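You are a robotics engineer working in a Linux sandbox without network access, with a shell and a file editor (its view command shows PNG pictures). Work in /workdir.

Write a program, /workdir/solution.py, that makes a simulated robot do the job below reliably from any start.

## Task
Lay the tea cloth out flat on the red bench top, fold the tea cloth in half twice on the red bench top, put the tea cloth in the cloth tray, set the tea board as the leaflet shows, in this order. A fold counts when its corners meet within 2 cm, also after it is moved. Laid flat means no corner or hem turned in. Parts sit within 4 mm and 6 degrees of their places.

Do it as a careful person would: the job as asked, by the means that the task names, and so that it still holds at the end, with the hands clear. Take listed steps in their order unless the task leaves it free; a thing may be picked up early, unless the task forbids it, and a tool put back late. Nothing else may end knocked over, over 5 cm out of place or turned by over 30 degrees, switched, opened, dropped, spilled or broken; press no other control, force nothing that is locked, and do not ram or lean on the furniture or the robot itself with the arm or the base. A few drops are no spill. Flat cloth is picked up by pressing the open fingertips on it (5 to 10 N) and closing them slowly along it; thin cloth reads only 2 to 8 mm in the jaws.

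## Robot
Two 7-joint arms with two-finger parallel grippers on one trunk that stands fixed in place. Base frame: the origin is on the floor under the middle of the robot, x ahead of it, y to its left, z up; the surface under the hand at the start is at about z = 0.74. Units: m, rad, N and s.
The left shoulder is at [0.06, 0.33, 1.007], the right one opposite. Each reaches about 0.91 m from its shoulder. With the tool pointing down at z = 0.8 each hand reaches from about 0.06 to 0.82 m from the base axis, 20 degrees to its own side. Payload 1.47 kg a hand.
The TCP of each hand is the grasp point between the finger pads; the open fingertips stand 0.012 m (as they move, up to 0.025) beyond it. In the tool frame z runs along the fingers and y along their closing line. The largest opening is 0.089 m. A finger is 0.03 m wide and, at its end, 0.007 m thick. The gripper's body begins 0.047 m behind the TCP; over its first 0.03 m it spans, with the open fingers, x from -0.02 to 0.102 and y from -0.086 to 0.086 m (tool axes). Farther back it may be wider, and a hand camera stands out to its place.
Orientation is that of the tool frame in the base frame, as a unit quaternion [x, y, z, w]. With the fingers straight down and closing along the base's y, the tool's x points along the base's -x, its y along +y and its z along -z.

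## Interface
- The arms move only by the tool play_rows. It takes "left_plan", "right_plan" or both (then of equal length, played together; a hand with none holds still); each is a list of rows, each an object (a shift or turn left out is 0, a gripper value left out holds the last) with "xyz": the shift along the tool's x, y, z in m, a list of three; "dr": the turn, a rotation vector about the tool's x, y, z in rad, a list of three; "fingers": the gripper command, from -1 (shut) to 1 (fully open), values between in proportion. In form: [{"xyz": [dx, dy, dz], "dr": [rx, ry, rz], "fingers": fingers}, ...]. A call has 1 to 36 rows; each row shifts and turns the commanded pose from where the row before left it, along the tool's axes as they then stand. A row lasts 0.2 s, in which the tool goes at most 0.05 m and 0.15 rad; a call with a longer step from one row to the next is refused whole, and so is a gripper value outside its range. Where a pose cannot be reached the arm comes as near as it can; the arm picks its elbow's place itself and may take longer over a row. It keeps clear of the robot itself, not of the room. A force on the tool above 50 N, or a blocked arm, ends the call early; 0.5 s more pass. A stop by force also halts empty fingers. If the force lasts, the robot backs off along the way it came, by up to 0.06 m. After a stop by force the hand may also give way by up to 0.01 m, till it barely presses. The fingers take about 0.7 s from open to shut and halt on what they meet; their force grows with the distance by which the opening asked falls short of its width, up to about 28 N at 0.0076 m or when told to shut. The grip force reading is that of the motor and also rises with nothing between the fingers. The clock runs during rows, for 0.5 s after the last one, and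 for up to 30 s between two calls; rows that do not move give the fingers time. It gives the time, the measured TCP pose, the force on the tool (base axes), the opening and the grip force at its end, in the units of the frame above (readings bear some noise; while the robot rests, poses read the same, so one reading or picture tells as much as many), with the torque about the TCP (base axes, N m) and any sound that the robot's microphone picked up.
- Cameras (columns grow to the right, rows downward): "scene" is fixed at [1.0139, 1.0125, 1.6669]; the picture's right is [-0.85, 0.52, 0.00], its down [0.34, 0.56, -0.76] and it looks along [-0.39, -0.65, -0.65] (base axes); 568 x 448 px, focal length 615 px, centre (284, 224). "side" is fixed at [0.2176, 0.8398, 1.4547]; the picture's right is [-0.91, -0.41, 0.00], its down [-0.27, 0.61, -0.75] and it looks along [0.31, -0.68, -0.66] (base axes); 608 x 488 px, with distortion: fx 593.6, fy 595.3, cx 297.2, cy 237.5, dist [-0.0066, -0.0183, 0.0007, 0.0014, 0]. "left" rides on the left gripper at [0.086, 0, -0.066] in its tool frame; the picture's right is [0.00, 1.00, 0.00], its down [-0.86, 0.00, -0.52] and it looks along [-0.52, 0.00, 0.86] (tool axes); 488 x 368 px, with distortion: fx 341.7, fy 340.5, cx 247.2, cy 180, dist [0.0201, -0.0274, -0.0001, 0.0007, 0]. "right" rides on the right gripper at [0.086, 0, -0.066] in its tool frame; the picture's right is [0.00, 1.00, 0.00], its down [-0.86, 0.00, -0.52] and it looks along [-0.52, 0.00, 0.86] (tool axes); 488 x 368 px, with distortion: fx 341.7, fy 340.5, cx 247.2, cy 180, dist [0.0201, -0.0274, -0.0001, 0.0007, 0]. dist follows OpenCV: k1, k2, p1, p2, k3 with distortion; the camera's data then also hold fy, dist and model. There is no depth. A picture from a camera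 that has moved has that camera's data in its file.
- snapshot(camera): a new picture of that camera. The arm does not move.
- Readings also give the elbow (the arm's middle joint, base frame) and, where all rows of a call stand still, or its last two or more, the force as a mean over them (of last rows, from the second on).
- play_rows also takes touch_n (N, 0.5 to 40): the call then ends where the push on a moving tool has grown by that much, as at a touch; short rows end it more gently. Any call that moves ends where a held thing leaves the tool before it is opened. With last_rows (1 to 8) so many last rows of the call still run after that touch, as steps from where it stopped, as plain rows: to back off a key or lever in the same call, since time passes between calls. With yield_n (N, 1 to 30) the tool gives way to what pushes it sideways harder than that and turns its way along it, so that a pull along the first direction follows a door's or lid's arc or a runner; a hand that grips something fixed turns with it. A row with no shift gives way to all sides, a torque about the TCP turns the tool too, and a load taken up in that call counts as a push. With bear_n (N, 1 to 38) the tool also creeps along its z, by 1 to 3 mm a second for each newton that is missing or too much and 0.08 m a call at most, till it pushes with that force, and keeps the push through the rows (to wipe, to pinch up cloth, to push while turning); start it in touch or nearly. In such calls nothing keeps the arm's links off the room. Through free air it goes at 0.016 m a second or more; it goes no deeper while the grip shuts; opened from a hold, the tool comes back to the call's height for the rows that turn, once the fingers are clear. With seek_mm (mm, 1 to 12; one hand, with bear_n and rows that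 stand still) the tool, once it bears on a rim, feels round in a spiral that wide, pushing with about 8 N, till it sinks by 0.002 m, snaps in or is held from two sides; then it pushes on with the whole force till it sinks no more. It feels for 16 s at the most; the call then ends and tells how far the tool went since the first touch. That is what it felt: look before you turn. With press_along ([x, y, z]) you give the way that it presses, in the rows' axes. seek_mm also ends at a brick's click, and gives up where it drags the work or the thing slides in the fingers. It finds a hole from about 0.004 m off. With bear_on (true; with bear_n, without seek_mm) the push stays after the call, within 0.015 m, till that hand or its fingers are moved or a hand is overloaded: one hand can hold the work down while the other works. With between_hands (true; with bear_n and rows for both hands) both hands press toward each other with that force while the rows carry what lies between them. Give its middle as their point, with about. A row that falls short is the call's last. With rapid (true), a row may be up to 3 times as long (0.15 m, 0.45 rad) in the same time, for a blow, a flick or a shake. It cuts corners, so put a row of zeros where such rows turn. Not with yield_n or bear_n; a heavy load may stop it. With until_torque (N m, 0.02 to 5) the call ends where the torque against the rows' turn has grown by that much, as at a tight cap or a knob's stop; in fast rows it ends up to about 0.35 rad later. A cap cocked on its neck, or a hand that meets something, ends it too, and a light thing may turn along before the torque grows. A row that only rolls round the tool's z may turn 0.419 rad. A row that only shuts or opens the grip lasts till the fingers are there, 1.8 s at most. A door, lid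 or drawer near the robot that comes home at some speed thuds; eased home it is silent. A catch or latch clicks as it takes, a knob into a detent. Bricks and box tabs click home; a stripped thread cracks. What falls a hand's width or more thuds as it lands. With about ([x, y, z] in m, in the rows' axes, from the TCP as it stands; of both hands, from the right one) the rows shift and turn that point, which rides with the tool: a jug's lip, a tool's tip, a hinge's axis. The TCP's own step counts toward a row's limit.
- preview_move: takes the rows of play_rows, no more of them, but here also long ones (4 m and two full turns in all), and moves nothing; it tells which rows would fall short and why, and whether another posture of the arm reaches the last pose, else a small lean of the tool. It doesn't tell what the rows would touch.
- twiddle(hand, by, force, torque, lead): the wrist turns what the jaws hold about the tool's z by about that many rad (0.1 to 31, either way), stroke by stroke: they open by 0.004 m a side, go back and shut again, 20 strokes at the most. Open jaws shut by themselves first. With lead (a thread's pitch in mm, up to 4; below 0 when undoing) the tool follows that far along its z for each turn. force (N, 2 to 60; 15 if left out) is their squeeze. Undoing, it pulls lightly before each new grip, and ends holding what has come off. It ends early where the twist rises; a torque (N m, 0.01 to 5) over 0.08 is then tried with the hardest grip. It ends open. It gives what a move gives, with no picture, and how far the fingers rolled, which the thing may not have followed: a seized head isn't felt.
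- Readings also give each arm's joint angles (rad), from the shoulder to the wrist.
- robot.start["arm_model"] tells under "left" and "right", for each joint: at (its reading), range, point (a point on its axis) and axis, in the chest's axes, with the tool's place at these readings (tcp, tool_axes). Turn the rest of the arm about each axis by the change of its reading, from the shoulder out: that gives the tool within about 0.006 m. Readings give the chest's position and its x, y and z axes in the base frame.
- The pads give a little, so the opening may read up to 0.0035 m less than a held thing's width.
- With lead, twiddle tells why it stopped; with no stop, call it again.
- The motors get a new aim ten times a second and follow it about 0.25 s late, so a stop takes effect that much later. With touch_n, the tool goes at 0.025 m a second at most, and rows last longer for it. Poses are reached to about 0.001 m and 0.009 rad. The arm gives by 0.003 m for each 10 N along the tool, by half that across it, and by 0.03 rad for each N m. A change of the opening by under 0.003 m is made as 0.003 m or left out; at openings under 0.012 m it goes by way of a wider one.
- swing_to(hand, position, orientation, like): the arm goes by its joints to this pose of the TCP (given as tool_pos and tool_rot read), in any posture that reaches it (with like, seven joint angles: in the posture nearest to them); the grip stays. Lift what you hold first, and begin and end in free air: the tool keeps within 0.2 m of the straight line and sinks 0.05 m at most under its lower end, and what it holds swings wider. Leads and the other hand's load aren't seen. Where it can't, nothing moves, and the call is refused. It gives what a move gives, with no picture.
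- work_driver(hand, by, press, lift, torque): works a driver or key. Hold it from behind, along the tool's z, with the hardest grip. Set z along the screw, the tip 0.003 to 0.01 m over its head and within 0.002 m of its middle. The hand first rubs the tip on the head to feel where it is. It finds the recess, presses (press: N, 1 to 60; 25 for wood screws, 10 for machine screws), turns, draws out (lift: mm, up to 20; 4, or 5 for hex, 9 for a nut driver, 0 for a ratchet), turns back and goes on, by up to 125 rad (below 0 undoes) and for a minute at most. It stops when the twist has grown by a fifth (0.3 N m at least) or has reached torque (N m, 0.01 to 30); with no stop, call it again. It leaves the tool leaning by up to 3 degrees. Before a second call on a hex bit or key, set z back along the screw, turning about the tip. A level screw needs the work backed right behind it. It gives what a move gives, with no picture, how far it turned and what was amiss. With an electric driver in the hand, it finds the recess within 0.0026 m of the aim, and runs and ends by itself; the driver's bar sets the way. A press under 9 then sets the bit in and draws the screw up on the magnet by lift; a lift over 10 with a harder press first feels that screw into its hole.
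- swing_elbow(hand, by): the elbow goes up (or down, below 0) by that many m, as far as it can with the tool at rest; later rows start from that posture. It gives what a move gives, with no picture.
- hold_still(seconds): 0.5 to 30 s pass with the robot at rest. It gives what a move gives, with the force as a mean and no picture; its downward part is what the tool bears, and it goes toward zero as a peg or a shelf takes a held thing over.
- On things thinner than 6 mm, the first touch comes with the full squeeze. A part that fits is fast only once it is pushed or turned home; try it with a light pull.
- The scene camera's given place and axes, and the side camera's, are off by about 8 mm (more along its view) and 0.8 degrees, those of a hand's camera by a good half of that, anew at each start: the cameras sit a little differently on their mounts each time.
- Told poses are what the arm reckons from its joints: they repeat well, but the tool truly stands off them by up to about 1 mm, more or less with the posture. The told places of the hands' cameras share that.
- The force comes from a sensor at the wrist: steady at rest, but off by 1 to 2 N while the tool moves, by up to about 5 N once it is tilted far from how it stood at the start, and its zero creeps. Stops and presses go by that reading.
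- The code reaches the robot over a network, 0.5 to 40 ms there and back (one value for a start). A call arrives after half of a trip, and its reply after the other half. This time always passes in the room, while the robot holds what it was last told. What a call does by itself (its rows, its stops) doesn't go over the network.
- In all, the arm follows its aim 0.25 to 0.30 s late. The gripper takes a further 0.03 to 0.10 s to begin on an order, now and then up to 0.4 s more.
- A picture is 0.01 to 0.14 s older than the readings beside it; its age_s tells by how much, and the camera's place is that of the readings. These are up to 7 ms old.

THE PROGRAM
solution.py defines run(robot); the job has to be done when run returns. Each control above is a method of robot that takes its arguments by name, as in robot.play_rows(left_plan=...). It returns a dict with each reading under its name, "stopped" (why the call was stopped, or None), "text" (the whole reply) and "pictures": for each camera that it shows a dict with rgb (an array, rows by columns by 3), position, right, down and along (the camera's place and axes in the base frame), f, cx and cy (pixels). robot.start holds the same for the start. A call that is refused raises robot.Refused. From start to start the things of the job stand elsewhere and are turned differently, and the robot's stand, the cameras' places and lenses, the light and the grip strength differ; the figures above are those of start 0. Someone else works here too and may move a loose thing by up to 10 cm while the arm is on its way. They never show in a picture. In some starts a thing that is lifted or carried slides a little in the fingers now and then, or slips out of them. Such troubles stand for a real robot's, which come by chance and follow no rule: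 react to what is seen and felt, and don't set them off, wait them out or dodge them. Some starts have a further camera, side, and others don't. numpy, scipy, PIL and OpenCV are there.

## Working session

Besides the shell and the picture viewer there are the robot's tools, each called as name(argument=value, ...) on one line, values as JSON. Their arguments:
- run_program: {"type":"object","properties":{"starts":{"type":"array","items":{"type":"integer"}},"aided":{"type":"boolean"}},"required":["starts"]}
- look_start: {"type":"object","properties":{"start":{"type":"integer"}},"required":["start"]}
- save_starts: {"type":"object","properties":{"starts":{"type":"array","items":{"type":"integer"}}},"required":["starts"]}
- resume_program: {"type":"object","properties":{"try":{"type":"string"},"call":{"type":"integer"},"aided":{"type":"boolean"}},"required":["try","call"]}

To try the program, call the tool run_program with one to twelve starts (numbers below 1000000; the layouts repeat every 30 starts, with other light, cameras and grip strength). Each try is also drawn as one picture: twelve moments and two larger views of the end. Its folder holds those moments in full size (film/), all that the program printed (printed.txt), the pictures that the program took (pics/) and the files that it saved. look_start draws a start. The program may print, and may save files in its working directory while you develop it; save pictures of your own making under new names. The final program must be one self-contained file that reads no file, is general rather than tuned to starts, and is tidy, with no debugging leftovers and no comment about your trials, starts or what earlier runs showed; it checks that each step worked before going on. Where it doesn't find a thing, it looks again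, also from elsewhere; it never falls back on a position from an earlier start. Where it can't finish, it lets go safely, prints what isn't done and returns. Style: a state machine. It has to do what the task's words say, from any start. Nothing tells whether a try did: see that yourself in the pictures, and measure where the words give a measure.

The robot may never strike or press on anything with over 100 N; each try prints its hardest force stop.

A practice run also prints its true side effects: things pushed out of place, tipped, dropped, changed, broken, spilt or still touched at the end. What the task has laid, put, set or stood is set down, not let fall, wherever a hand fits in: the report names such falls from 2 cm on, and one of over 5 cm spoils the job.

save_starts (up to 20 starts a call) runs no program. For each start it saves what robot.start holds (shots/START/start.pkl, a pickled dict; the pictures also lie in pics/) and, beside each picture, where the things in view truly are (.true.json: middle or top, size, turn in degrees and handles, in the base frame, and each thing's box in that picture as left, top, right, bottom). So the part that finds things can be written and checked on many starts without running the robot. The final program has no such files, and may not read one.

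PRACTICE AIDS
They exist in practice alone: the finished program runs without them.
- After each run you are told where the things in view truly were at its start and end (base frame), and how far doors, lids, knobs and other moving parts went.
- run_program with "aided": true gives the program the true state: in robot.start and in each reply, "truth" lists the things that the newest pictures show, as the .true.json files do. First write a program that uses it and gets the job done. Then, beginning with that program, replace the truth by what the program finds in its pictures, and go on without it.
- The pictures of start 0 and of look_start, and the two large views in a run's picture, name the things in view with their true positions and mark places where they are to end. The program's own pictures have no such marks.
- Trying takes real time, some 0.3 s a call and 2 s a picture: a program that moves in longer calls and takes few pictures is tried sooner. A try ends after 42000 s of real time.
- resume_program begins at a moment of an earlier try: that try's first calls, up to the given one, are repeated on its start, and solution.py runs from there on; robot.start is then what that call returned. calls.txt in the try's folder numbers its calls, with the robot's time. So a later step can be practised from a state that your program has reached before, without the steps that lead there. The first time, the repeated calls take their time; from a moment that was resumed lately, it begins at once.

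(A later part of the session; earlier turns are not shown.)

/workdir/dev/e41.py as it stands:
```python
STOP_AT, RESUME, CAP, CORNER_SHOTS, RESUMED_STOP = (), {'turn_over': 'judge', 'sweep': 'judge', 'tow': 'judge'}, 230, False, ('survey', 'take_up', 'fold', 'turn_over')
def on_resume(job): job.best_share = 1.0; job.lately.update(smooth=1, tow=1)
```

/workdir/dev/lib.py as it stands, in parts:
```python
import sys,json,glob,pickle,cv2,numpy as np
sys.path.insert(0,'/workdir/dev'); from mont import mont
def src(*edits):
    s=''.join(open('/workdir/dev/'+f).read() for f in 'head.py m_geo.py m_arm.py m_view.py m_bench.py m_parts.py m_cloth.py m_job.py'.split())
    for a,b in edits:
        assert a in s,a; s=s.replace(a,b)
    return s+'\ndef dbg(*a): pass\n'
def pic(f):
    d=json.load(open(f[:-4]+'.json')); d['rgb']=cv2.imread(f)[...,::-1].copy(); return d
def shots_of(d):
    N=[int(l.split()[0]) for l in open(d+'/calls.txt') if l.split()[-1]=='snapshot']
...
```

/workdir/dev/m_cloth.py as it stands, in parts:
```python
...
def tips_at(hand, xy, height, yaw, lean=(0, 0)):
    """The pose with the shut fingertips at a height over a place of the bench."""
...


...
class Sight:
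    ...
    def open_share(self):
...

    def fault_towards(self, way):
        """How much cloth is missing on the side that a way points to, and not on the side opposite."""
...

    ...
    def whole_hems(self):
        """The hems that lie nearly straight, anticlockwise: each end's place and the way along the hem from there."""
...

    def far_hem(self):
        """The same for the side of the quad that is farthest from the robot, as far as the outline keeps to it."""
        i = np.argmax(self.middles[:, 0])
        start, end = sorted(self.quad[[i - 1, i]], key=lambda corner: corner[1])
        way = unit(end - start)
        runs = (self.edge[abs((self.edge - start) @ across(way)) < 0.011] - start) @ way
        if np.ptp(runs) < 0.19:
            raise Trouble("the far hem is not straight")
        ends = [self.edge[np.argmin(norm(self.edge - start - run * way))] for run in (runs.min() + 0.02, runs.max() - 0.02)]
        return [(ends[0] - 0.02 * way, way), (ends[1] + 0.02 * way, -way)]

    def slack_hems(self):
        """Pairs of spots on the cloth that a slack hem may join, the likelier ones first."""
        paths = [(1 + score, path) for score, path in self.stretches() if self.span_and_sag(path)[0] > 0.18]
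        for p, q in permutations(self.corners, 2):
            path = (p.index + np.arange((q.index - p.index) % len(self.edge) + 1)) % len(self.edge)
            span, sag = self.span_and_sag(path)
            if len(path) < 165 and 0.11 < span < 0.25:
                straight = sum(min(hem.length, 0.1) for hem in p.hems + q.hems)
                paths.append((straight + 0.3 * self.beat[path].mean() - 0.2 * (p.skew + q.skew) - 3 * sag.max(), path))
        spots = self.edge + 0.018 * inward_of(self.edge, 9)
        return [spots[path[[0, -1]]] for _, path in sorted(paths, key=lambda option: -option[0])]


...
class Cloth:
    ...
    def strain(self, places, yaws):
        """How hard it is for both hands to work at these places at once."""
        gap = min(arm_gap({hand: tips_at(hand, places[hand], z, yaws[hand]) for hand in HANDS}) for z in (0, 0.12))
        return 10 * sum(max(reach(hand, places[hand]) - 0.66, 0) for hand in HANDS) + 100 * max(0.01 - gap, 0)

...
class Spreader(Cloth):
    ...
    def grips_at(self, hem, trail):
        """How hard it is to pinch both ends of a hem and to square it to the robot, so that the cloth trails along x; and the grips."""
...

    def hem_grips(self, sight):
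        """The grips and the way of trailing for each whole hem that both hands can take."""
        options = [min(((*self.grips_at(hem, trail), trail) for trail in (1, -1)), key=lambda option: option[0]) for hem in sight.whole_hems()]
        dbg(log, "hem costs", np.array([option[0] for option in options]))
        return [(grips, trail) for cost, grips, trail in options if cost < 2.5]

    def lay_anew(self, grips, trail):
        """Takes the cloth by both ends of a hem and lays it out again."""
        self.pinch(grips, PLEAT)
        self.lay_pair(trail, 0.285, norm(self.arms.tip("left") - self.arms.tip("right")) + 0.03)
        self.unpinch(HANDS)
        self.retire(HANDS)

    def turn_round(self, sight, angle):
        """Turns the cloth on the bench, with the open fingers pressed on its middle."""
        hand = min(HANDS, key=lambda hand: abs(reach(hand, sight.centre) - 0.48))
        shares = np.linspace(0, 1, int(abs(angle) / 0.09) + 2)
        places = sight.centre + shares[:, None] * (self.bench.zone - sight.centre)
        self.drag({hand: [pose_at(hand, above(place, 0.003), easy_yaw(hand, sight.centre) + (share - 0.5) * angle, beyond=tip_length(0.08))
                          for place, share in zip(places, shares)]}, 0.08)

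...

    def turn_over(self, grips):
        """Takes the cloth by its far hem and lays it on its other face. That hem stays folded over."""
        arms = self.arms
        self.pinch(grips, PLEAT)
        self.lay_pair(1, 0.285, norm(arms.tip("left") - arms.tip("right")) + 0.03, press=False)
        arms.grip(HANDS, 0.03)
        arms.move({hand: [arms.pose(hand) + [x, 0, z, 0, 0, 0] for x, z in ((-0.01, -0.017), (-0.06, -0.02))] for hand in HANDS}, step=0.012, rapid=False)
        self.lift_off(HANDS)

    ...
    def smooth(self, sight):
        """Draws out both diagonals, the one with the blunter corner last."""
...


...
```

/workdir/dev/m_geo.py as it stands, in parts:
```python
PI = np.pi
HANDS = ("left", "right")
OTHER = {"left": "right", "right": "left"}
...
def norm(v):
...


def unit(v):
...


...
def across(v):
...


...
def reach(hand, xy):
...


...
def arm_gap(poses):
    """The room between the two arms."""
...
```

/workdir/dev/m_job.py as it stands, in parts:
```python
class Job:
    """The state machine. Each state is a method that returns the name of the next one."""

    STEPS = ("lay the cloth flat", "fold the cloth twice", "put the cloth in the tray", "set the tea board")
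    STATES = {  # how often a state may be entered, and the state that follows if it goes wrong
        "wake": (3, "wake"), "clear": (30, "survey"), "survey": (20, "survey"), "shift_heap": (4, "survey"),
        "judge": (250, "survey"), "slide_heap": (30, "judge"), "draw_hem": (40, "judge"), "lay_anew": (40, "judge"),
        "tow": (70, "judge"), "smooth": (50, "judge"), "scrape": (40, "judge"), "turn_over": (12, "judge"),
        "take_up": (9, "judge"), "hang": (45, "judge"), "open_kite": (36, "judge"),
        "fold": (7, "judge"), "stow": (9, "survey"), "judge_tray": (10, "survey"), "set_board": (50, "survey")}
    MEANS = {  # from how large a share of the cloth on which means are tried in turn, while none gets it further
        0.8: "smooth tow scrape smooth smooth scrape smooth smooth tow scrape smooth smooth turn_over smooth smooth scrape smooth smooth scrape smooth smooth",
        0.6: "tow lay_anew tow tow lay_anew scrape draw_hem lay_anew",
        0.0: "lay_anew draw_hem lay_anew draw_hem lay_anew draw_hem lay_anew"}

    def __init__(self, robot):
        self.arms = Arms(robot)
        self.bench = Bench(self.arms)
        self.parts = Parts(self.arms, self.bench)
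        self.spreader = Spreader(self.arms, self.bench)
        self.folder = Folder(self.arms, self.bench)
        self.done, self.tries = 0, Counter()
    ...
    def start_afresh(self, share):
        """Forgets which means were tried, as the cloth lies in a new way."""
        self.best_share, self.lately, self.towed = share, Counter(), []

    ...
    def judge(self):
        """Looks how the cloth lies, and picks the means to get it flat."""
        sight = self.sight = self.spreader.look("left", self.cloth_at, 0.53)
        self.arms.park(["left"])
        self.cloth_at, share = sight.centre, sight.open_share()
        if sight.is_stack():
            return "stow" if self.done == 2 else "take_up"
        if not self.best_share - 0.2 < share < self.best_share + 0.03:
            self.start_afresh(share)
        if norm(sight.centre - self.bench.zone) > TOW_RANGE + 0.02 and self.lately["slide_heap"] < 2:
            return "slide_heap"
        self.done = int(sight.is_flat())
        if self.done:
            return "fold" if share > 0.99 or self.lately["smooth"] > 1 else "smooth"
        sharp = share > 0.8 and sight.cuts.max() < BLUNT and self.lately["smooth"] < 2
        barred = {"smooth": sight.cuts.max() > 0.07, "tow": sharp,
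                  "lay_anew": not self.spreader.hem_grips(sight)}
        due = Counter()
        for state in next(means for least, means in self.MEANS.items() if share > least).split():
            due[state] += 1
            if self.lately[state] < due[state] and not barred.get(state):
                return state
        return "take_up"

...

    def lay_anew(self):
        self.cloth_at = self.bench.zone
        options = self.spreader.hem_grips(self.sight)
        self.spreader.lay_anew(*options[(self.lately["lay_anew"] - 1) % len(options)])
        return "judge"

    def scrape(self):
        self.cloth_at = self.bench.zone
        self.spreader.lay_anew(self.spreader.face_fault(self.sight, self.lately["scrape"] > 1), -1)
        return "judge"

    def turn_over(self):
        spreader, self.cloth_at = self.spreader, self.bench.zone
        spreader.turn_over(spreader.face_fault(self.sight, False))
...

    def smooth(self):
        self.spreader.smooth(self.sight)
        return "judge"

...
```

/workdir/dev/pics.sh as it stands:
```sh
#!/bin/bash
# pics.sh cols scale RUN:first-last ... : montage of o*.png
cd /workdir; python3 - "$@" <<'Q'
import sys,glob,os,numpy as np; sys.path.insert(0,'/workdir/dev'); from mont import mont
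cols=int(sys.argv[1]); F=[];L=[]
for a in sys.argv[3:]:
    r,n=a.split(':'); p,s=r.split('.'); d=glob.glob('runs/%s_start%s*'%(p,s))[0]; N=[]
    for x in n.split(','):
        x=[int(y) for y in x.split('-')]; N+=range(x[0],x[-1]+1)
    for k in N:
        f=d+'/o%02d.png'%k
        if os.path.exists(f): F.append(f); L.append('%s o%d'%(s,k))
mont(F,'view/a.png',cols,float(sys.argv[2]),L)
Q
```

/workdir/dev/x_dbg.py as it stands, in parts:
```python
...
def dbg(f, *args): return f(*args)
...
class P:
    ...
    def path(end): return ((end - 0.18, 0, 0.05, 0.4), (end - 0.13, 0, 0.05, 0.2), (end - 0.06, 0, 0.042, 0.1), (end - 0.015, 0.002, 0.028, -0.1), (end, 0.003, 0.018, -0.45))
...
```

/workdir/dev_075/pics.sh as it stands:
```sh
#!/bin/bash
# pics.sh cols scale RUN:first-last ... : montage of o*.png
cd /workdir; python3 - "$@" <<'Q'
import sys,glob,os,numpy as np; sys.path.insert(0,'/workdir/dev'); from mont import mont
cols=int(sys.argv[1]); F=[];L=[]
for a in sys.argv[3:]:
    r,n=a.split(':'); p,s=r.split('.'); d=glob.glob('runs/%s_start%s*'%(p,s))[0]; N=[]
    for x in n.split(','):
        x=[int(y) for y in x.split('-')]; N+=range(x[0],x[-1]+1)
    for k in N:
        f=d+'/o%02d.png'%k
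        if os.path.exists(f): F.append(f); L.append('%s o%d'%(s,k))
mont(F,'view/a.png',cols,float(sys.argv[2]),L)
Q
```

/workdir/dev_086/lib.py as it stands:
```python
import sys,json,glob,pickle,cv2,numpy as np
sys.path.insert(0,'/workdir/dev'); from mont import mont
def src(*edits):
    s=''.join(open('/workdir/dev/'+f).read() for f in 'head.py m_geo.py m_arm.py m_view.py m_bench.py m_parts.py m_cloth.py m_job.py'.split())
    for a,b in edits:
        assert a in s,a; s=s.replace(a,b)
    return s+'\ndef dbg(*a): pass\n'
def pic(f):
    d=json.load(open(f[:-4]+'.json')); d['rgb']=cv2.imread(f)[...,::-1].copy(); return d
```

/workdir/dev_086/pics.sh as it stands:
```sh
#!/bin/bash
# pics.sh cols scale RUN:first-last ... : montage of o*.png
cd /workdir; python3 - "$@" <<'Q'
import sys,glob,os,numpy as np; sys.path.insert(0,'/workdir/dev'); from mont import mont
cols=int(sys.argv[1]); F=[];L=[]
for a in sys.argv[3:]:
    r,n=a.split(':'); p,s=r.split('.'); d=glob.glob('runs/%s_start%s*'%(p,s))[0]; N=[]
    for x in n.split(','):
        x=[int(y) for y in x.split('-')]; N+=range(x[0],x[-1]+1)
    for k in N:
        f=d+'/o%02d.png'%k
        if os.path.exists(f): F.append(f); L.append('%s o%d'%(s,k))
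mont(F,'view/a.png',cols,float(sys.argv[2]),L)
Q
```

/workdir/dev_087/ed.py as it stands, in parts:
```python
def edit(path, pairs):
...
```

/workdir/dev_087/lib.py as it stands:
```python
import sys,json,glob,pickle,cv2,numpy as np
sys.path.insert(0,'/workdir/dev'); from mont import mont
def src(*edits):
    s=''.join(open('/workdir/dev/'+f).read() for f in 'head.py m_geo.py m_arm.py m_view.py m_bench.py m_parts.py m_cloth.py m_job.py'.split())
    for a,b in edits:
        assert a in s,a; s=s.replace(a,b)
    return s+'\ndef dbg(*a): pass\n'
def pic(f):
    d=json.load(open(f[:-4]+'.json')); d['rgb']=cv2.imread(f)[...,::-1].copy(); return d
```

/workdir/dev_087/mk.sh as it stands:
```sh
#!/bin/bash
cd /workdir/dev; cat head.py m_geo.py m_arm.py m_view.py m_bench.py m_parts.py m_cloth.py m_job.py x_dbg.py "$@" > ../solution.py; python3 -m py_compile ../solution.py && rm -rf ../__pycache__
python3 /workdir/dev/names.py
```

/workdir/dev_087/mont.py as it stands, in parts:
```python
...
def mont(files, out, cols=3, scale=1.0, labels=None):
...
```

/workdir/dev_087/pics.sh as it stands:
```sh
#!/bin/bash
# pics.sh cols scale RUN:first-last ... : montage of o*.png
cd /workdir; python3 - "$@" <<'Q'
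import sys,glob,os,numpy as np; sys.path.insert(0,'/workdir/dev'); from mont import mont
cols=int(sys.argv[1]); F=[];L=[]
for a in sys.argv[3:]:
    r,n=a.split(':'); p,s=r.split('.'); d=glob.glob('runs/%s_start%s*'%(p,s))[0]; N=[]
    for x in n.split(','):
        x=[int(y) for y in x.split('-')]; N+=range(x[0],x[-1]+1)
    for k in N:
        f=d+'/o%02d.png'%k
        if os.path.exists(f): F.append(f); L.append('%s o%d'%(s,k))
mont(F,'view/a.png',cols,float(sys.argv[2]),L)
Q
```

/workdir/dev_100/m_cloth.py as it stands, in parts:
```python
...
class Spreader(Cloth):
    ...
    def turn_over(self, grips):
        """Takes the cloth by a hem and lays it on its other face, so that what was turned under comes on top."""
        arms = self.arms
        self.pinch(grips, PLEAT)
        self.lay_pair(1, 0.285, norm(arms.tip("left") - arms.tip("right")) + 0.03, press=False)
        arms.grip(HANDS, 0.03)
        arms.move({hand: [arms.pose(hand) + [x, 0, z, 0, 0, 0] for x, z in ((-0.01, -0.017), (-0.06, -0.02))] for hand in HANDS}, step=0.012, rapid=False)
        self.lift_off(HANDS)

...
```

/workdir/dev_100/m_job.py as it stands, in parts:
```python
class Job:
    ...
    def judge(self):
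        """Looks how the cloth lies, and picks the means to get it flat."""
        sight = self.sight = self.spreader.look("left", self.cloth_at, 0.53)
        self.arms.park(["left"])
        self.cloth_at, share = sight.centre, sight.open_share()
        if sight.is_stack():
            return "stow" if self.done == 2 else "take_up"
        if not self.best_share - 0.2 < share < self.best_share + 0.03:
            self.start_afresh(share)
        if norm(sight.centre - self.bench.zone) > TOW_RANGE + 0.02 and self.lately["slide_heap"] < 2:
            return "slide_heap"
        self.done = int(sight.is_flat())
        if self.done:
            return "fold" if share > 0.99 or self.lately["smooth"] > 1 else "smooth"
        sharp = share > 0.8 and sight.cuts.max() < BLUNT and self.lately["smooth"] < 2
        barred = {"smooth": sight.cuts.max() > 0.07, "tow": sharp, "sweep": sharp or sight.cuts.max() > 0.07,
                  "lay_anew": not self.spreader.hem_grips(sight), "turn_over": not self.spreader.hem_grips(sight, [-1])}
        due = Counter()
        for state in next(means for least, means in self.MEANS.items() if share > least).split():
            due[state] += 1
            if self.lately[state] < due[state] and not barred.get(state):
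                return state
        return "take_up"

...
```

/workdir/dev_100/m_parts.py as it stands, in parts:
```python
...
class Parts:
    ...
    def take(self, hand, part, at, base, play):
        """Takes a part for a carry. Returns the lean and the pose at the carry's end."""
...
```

View /workdir/view/a.png

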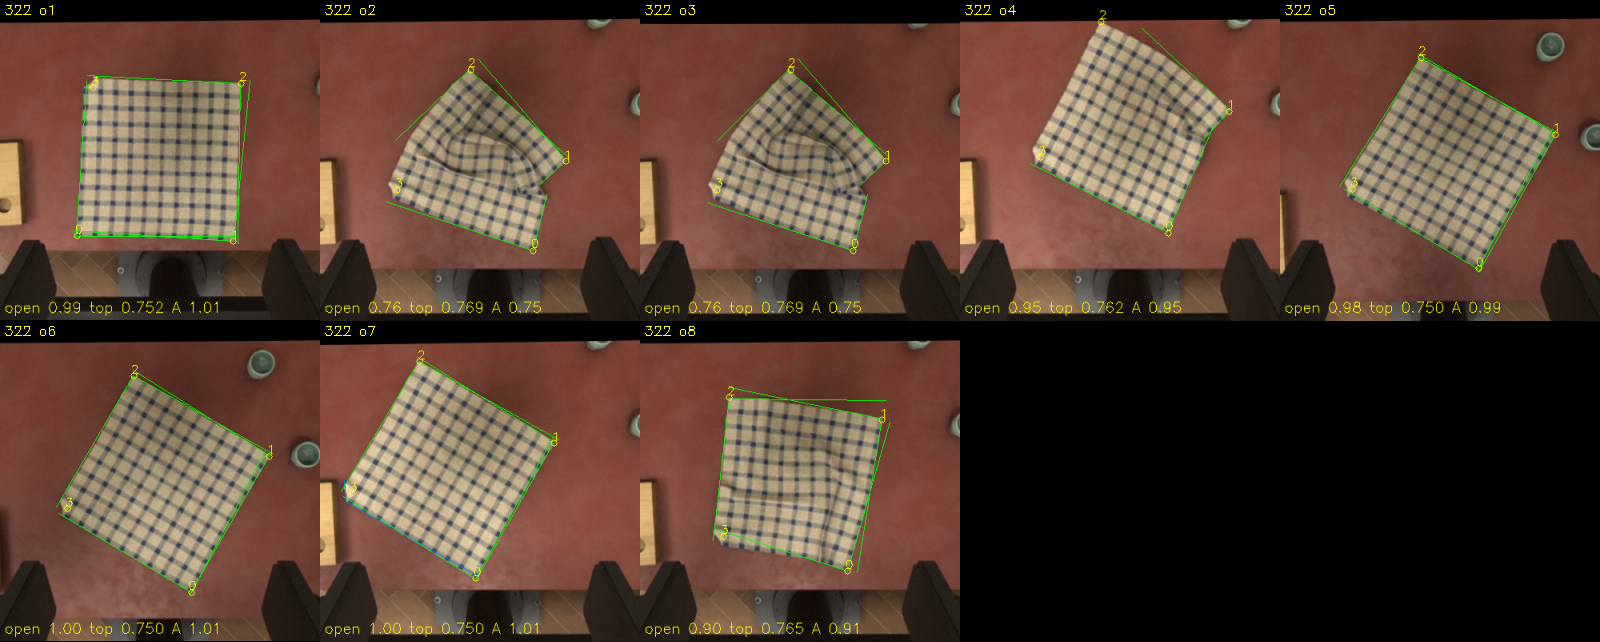

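```bash
cd /workdir; ls runs/104_start322/film | tr '\n' ' '; python3 - <<'Q'
import sys; sys.path.insert(0,'dev')
from lib import *
exec(src())
for y in(-.2,-.14,-.08,0,.08,.14,.2):
  for xc in (.42,.48,.55):
    row=[]
    for far in HANDS:
        pl={far:np.array([xc+.085,y]),OTHER[far]:np.array([xc-.085,y])}
        row.append('%s far: reach %.2f gaps %s'%(far[0],reach(far,pl[far]),np.array([min(arm_gap({h:tips_at(h,pl[h],z,yw) for h,yw in zip(HANDS,yaws)}) for z in(0,.12)) for yaws in product((PI/2,-PI/2),repeat=2)])))
    print(y,xc,*row)
import glob
F=sorted(glob.glob('runs/104_start322/film/*.png')); print(F[-4:]); mont(F[-3:],'view/a.png',3,.9,[f[-12:] for f in F[-3:]])
Q
```

```text
00_0s.png 01_42s.png 02_65s.png 03_105s.png 04_134s.png 05_198s.png 06_248s.png 07_354s.png 08_437s.png 09_604s.png 10_711s.png 11_828s.png -0.2 0.42 l far: reach 0.69 gaps [0.011 0.011 0.011 0.011] r far: reach 0.46 gaps [-0.057 -0.057 -0.057 -0.057]
-0.2 0.48 l far: reach 0.73 gaps [0.002 0.002 0.002 0.002] r far: reach 0.52 gaps [-0.062 -0.062 -0.062 -0.062]
-0.2 0.55 l far: reach 0.78 gaps [-0. -0. -0. -0.] r far: reach 0.59 gaps [-0.068 -0.068 -0.068 -0.068]
-0.14 0.42 l far: reach 0.65 gaps [0.003 0.003 0.003 0.003] r far: reach 0.48 gaps [-0.045 -0.045 -0.045 -0.045]
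-0.14 0.48 l far: reach 0.69 gaps [-0.006 -0.006 -0.006 -0.006] r far: reach 0.54 gaps [-0.052 -0.052 -0.052 -0.052]
-0.14 0.55 l far: reach 0.74 gaps [-0.013 -0.013 -0.013 -0.013] r far: reach 0.61 gaps [-0.059 -0.059 -0.059 -0.059]
-0.08 0.42 l far: reach 0.61 gaps [-0.005 -0.005 -0.005 -0.005] r far: reach 0.51 gaps [-0.033 -0.033 -0.033 -0.033]
-0.08 0.48 l far: reach 0.65 gaps [-0.014 -0.014 -0.014 -0.014] r far: reach 0.56 gaps [-0.041 -0.041 -0.041 -0.041]
-0.08 0.55 l far: reach 0.71 gaps [-0.023 -0.023 -0.023 -0.023] r far: reach 0.63 gaps [-0.049 -0.049 -0.049 -0.049]
0 0.42 l far: reach 0.55 gaps [-0.018 -0.018 -0.018 -0.018] r far: reach 0.55 gaps [-0.018 -0.018 -0.018 -0.018]
0 0.48 l far: reach 0.60 gaps [-0.027 -0.027 -0.027 -0.027] r far: reach 0.60 gaps [-0.027 -0.027 -0.027 -0.027]
0 0.55 l far: reach 0.66 gaps [-0.036 -0.036 -0.036 -0.036] r far: reach 0.66 gaps [-0.036 -0.036 -0.036 -0.036]
0.08 0.42 l far: reach 0.51 gaps [-0.033 -0.033 -0.033 -0.033] r far: reach 0.61 gaps [-0.005 -0.005 -0.005 -0.005]
0.08 0.48 l far: reach 0.56 gaps [-0.041 -0.041 -0.041 -0.041] r far: reach 0.65 gaps [-0.014 -0.014 -0.014 -0.014]
0.08 0.55 l far: reach 0.63 gaps [-0.049 -0.049 -0.049 -0.049] r far: reach 0.71 gaps [-0.023 -0.023 -0.023 -0.023]
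0.14 0.42 l far: reach 0.48 gaps [-0.045 -0.045 -0.045 -0.045] r far: reach 0.65 gaps [0.003 0.003 0.003 0.003]
0.14 0.48 l far: reach 0.54 gaps [-0.052 -0.052 -0.052 -0.052] r far: reach 0.69 gaps [-0.006 -0.006 -0.006 -0.006]
0.14 0.55 l far: reach 0.61 gaps [-0.059 -0.059 -0.059 -0.059] r far: reach 0.74 gaps [-0.013 -0.013 -0.013 -0.013]
0.2 0.42 l far: reach 0.46 gaps [-0.057 -0.057 -0.057 -0.057] r far: reach 0.69 gaps [0.011 0.011 0.011 0.011]
0.2 0.48 l far: reach 0.52 gaps [-0.062 -0.062 -0.062 -0.062] r far: reach 0.73 gaps [0.002 0.002 0.002 0.002]
0.2 0.55 l far: reach 0.59 gaps [-0.068 -0.068 -0.068 -0.068] r far: reach 0.78 gaps [-0. -0. -0. -0.]
['runs/104_start322/film/08_437s.png', 'runs/104_start322/film/09_604s.png', 'runs/104_start322/film/10_711s.png', 'runs/104_start322/film/11_828s.png']
```

View /workdir/runs/104_start322/film.png

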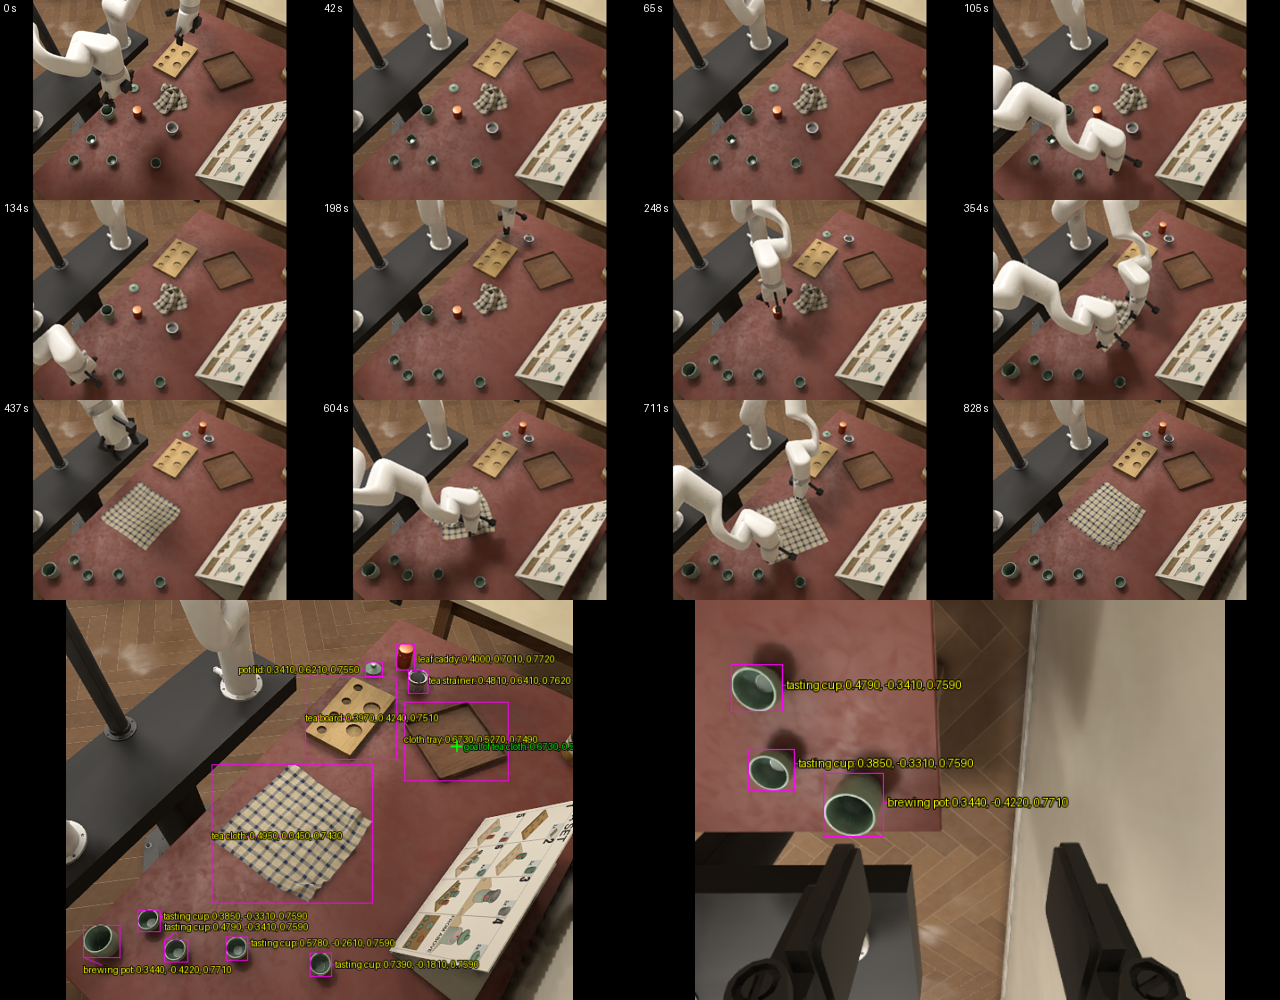

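```bash
cd /workdir; python3 - <<'Q'
import cv2,numpy as np
o=[]
for f in ('08_437s','10_711s','11_828s'):
    im=cv2.imread('runs/104_start322/film/%s.png'%f); h,w=im.shape[:2]
    o.append(cv2.resize(im[int(h*.37):int(h*.8),int(w*.24):int(w*.66)],None,fx=2.4,fy=2.4,interpolation=cv2.INTER_CUBIC))
cv2.imwrite('view/a.png',np.hstack(o))
Q
```

```text
(no output)
```

View /workdir/view/a.png

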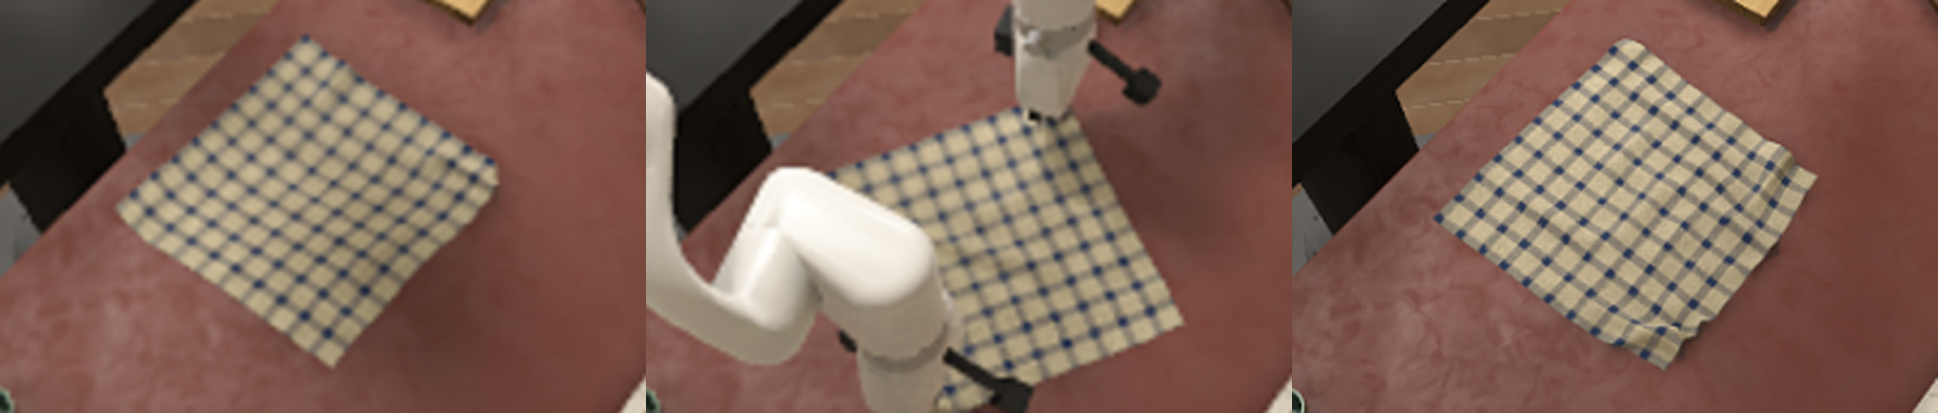

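```bash
cd /workdir/dev; cat > /tmp/p1.py <<'Q'
from ed import edit
edit('m_cloth.py',[
(('    def far_hem(self):','    def slack_hems(self):'),'''    def straight_sides(self):
        """The same for the sides of the quad, as far as the outline keeps to them."""
        hems = []
        for start, end in zip(self.quad, np.roll(self.quad, -1, 0)):
            way = unit(end - start) * np.sign(across(end - start) @ (self.centre - start))
            runs = (self.edge[abs((self.edge - start) @ across(way)) < 0.009] - start) @ way
            if len(runs) and np.ptp(runs) > 0.21:
                ends = [self.edge[np.argmin(norm(self.edge - start - run * way))] for run in (runs.min() + 0.02, runs.max() - 0.02)]
                hems.append([(ends[0] - 0.02 * way, way), (ends[1] + 0.02 * way, -way)])
        return hems

'''),
(('    def hem_grips(self, sight):','    def lay_anew(self, grips'),'''    def hem_grips(self, sight, trails=(1, -1), last_trail=0):
        """The grips and the way of trailing for each hem that both hands can take. On a cloth that is
        nearly flat, those come first that let its faults trail over the bench's edge, in another way than last time."""
        found, sides = [], sight.straight_sides() if sight.open_share() > 0.8 else []
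        for hem in sides or sight.whole_hems():
            options = [(*self.grips_at(hem, trail), trail) for trail in trails]
            dbg(log, "hem", hem[0][1], np.array([option[0] for option in options]))
            options = [(cost + 2 * (trail > 0 and bool(sides)), grips, trail) for cost, grips, trail in options if cost < 2.5]
            if options:
                cost, grips, trail = min(options, key=lambda option: option[0])
                inward = across(hem[0][1])
                cost += 2 * (inward[0] * last_trail > 0.7) - 300 * sight.fault_towards(inward)
                found.append((cost if sides else len(found), grips, trail))
        return [option[1:] for option in sorted(found, key=lambda option: option[0])]

'''),
(('    def turn_round(self, sight, angle):','    def turn_over(self, grips):'),''),
("Takes the cloth by its far hem and lays","Takes the cloth by a hem and lays"),
("100 * max(0.01 - gap, 0)","100 * max(-0.003 - gap, 0)"),
])
edit('m_job.py',[
('"smooth tow scrape smooth smooth scrape smooth smooth tow scrape smooth smooth turn_over smooth smooth scrape smooth smooth scrape smooth smooth"',
 '"smooth tow" + " lay_anew smooth smooth" * 3 + " tow turn_over" + " lay_anew smooth smooth" * 3'),
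('lay_anew scrape draw_hem','lay_anew draw_hem'),(' "scrape": (40, "judge"),',''),
('"lay_anew": not self.spreader.hem_grips(sight)}','"lay_anew": not self.spreader.hem_grips(sight), "turn_over": not self.spreader.hem_grips(sight, [-1])}'),
("self.best_share, self.lately, self.towed = share, Counter(), []","self.best_share, self.lately, self.towed, self.trail = share, Counter(), [], 0"),
(('    def lay_anew(self):','    def smooth(self):'),'''    def lay_anew(self):
        self.cloth_at = self.bench.zone
        options = self.spreader.hem_grips(self.sight, last_trail=self.trail)
        grips, self.trail = options[0 if self.sight.open_share() > 0.8 else (self.lately["lay_anew"] - 1) % len(options)]
        self.spreader.lay_anew(grips, self.trail)
        return "judge"

    def turn_over(self):
        self.cloth_at, self.trail = self.bench.zone, 1
        self.spreader.turn_over(self.spreader.hem_grips(self.sight, [-1])[0][0])
        return "judge"

''')])
Q
PYTHONPATH=. python3 /tmp/p1.py; sed -i 's/230, False/190, False/' e41.py; ./mk.sh e41.py; cd ..;  python3 dev/chk3.py 100 301:6,9,14,17 322:7,13,20 305:14,16,19,24 324:6,9,12 325:24 && echo ok
```

```text
ok
```

View /workdir/view/a.png

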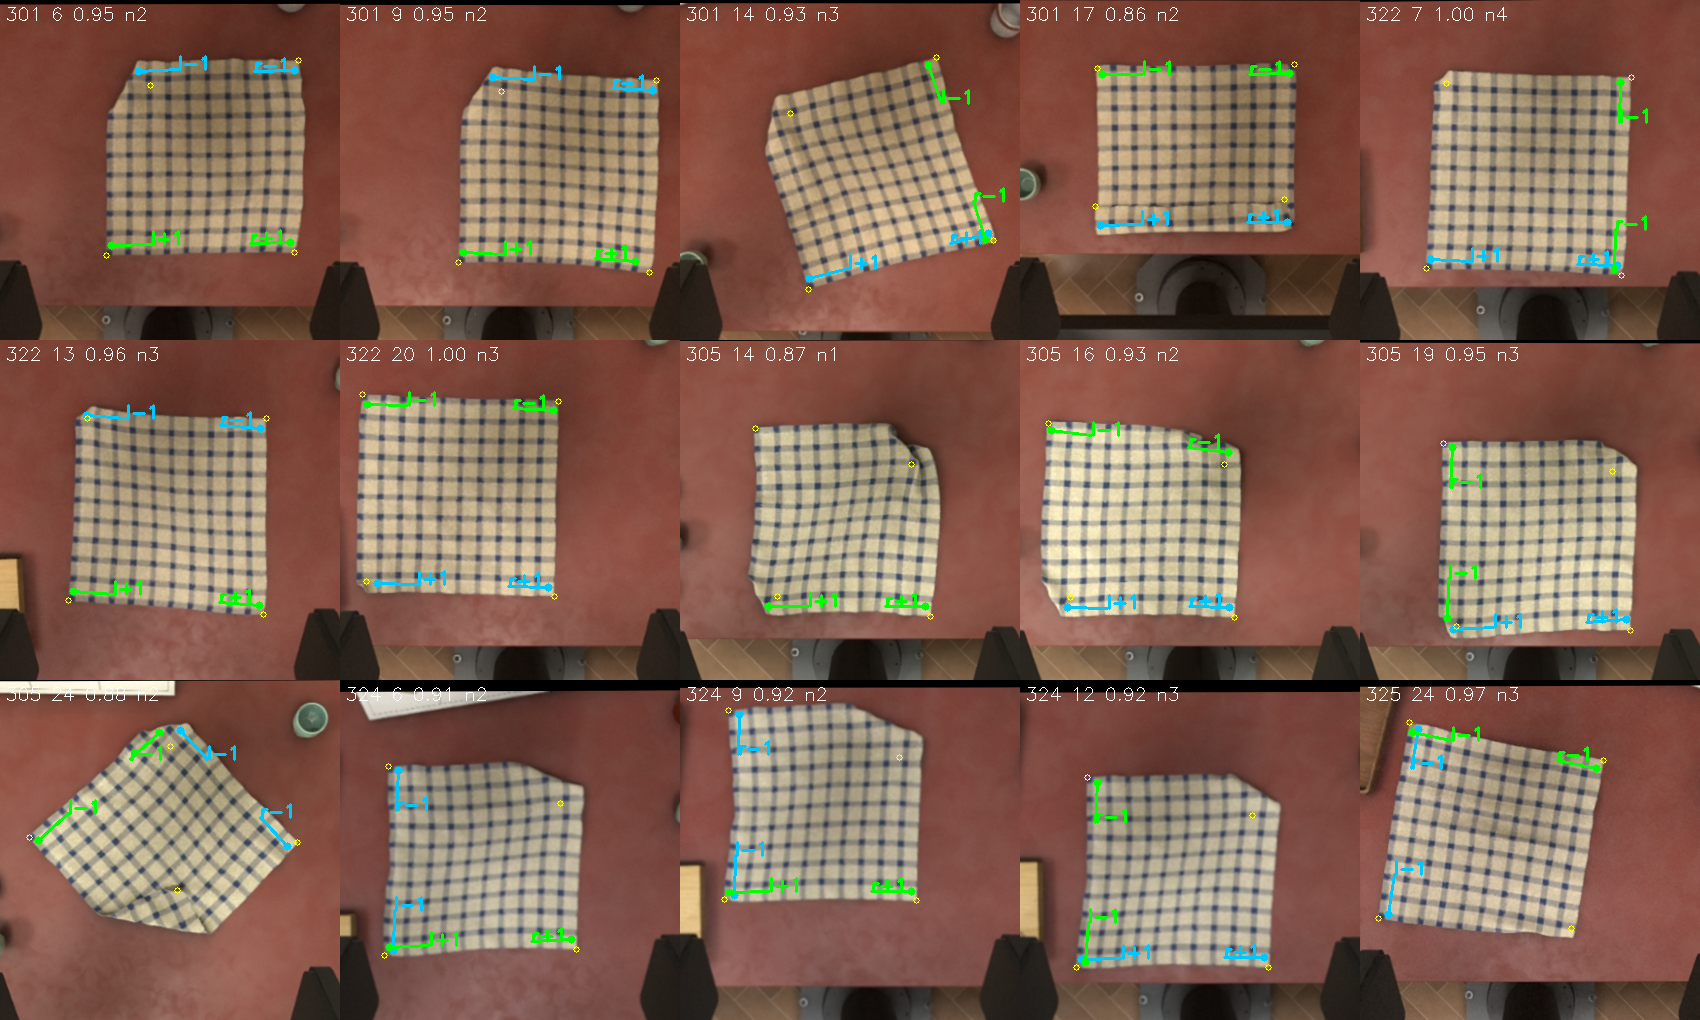

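resume_program(try="100_start322", call=301, aided=true)

```text
start 322: the program ran to its end; ended at 660 s after 49 calls; force stops 0; side effects: none; picture: runs/105_start322/film.png
truly, at the start (base frame, m): tea cloth middle [0.526, 0.188, 0.759], its own corners [[0.487, 0.269, 0.749], [0.472, 0.179, 0.741], [0.472, 0.111, 0.741], [0.598, 0.196, 0.743]], 24% lying open; red bench top top [0.675, 0.18, 0.74], turned -90.0 degrees; tray top [0.673, 0.527, 0.745], turned -121.0 degrees; tea board middle [0.397, 0.424, 0.751], turned -87.0 degrees; brewing pot middle [0.343, -0.074, 0.771], turned -16.0 degrees; leaf caddy middle [0.457, 0.013, 0.772], turned -32.0 degrees; tasting cup middle [0.677, -0.129, 0.759], turned -165.0 degrees; tasting cup middle [0.517, -0.233, 0.759], turned 42.0 degrees; tasting cup middle [0.376, -0.219, 0.759], turned -94.0 degrees; tasting cup middle [0.385, -0.331, 0.759], turned 144.0 degrees; tea strainer middle [0.639, 0.046, 0.762], turned -26.0 degrees; pot lid middle [0.337, 0.123, 0.755], turned 146.0 degrees; cloth tray middle [0.673, 0.527, 0.749], turned -121.0 degrees
truly, at the end (base frame, m): tea cloth middle [0.49, 0.022, 0.741], its own corners [[0.344, -0.125, 0.744], [0.638, -0.127, 0.741], [0.633, 0.167, 0.741], [0.341, 0.166, 0.741]], 97% lying open; red bench top top [0.675, 0.18, 0.74], turned -90.0 degrees; tray top [0.673, 0.527, 0.745], turned -121.0 degrees; tea board middle [0.397, 0.424, 0.751], turned -87.0 degrees; brewing pot middle [0.344, -0.422, 0.771], turned -67.0 degrees; leaf caddy middle [0.4, 0.701, 0.772], turned 55.0 degrees; tasting cup middle [0.739, -0.181, 0.759], turned -170.0 degrees; tasting cup middle [0.578, -0.261, 0.759], turned 38.0 degrees; tasting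 cup middle [0.479, -0.341, 0.759], turned -115.0 degrees; tasting cup middle [0.385, -0.331, 0.759], turned 144.0 degrees; tea strainer middle [0.481, 0.641, 0.762], turned 37.0 degrees; pot lid middle [0.341, 0.621, 0.755], turned -127.0 degrees; cloth tray middle [0.673, 0.527, 0.749], turned -121.0 degrees
```

resume_program(try="100_start301", call=361, aided=true)

```text
start 301: the program ran to its end; ended at 802 s after 73 calls; force stops 0; side effects: none; picture: runs/106_start301/film.png
truly, at the start (base frame, m): tea cloth middle [0.559, 0.227, 0.76], its own corners [[0.513, 0.313, 0.742], [0.502, 0.216, 0.742], [0.499, 0.16, 0.741], [0.644, 0.213, 0.741]], 24% lying open; red bench top top [0.675, 0.28, 0.74], turned -90.0 degrees; tray top [0.628, 0.624, 0.745], turned -96.0 degrees; tea board middle [0.4, 0.598, 0.751], turned -91.0 degrees; brewing pot middle [0.352, 0.044, 0.771], turned -131.0 degrees; leaf caddy middle [0.545, 0.119, 0.772], turned 142.0 degrees; tasting cup middle [0.385, 0.386, 0.759], turned 25.0 degrees; tasting cup middle [0.429, -0.111, 0.759], turned -3.0 degrees; tasting cup middle [0.518, -0.26, 0.759], turned 180.0 degrees; tasting cup middle [0.628, -0.046, 0.759], turned -149.0 degrees; tea strainer middle [0.575, 0.03, 0.762], turned 90.0 degrees; pot lid middle [0.382, 0.156, 0.755], turned -10.0 degrees; cloth tray middle [0.628, 0.624, 0.749], turned -96.0 degrees
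truly, at the end (base frame, m): tea cloth middle [0.48, -0.016, 0.742], its own corners [[0.338, -0.17, 0.745], [0.629, -0.155, 0.741], [0.621, 0.134, 0.741], [0.328, 0.124, 0.741]], 99% lying open; red bench top top [0.675, 0.28, 0.74], turned -90.0 degrees; tray top [0.628, 0.624, 0.745], turned -96.0 degrees; tea board middle [0.4, 0.598, 0.751], turned -91.0 degrees; brewing pot middle [0.48, 0.84, 0.771], turned -36.0 degrees; leaf caddy middle [0.4, 0.9, 0.772], turned -56.0 degrees; tasting cup middle [0.385, 0.386, 0.759], turned 25.0 degrees; tasting cup middle [0.681, -0.28, 0.759], turned -31.0 degrees; tasting cup middle [0.579, -0.28, 0.759], turned 178.0 degrees; tasting cup middle [0.379, 0.28, 0.759], turned -119.0 degrees; tea strainer middle [0.74, -0.18, 0.762], turned 67.0 degrees; pot lid middle [0.38, 0.8, 0.755], turned 71.0 degrees; cloth tray middle [0.628, 0.624, 0.749], turned -96.0 degrees
```

```bash
cd /workdir; cat runs/10[56]_*/log.txt | grep -vE 'straighten|^hem|pressed|drawn|> judge' | cut -c1-150 ; dev/pics.sh 5 0.8 105.322:1-5 106.301:1-5
```

```text
clock 06:51:57
restored /workdir/runs/100_start322/state549.7.pkl 549.7
  o1 sides [296 294 293 295] area 1.005 cuts [ 5  4 13  2] dent 2 true (0.99 array([280 292 296 277]) array([420 389]))
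> lay_anew call 305 t 557.6 wall 8
   held | l [ .524 -.09   .761] w0.0027 | r [ .361 -.085  .764] w0.0024 
stretch .15826410700367172 .19465020111845382
  o2 sides [290 295 296 278] area .971 cuts [5 3 1 5] dent 4 true (0.96 array([293 287 286 278]) array([410 399]))
> smooth call 326 t 607.4 wall 117
   pulled .016 | l [.604 .155 .742] w0.0 | r [ .359 -.093  .741] w0.0 
   pulled .025 | l [.371 .161 .741] w0.0 | r [ .616 -.084  .742] w0.0 
  o3 sides [292 296 288 292] area .992 cuts [3 2 5 8] dent 3 true (0.97 array([291 294 294 292]) array([411 417]))
> fold call 350 t 659.9 wall 182
clock 06:56:10
restored /workdir/runs/100_start301/state638.9.pkl 638.9
  o1 sides [290 284 267 282] area .910 cuts [ 7  4 11  1] dent 14 true (0.9 array([270 287 285 231]) array([387 370]))
> lay_anew call 365 t 648.3 wall 708
   held | l [ .541 -.193  .758] w0.0021 | r [ .386 -.2    .763] w0.0046 
stretch .14897440066801018 .18230994608286424
  o2 sides [266 303 294 261] area .905 cuts [ 4  3  5 12] dent 10 true (0.9 array([298 281 218 274]) array([357 396]))
> smooth call 385 t 695.9 wall 828
   pulled .034 | l [.362 .139 .742] w0.0 | r [ .618 -.092  .741] w0.0 
   pulled .056 | l [.58  .082 .741] w0.0 | r [ .351 -.159  .741] w0.0 
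  o3 sides [286 278 274 287] area .917 cuts [5 3 7 5] dent 7 true (0.91 array([291 286 264 282]) array([407 387]))
> smooth call 410 t 750.4 wall 908
   pulled .036 | l [.35  .109 .741] w0.0 | r [ .605 -.124  .741] w0.0 
   pulled .010 | l [.585 .106 .741] w0.0 | r [ .348 -.14   .742] w0.0 
  o4 sides [295 290 290 293] area .992 cuts [5 3 4 6] dent 2 true (0.99 array([294 291 289 293]) array([415 410]))
> fold call 434 t 802.2 wall 980
```

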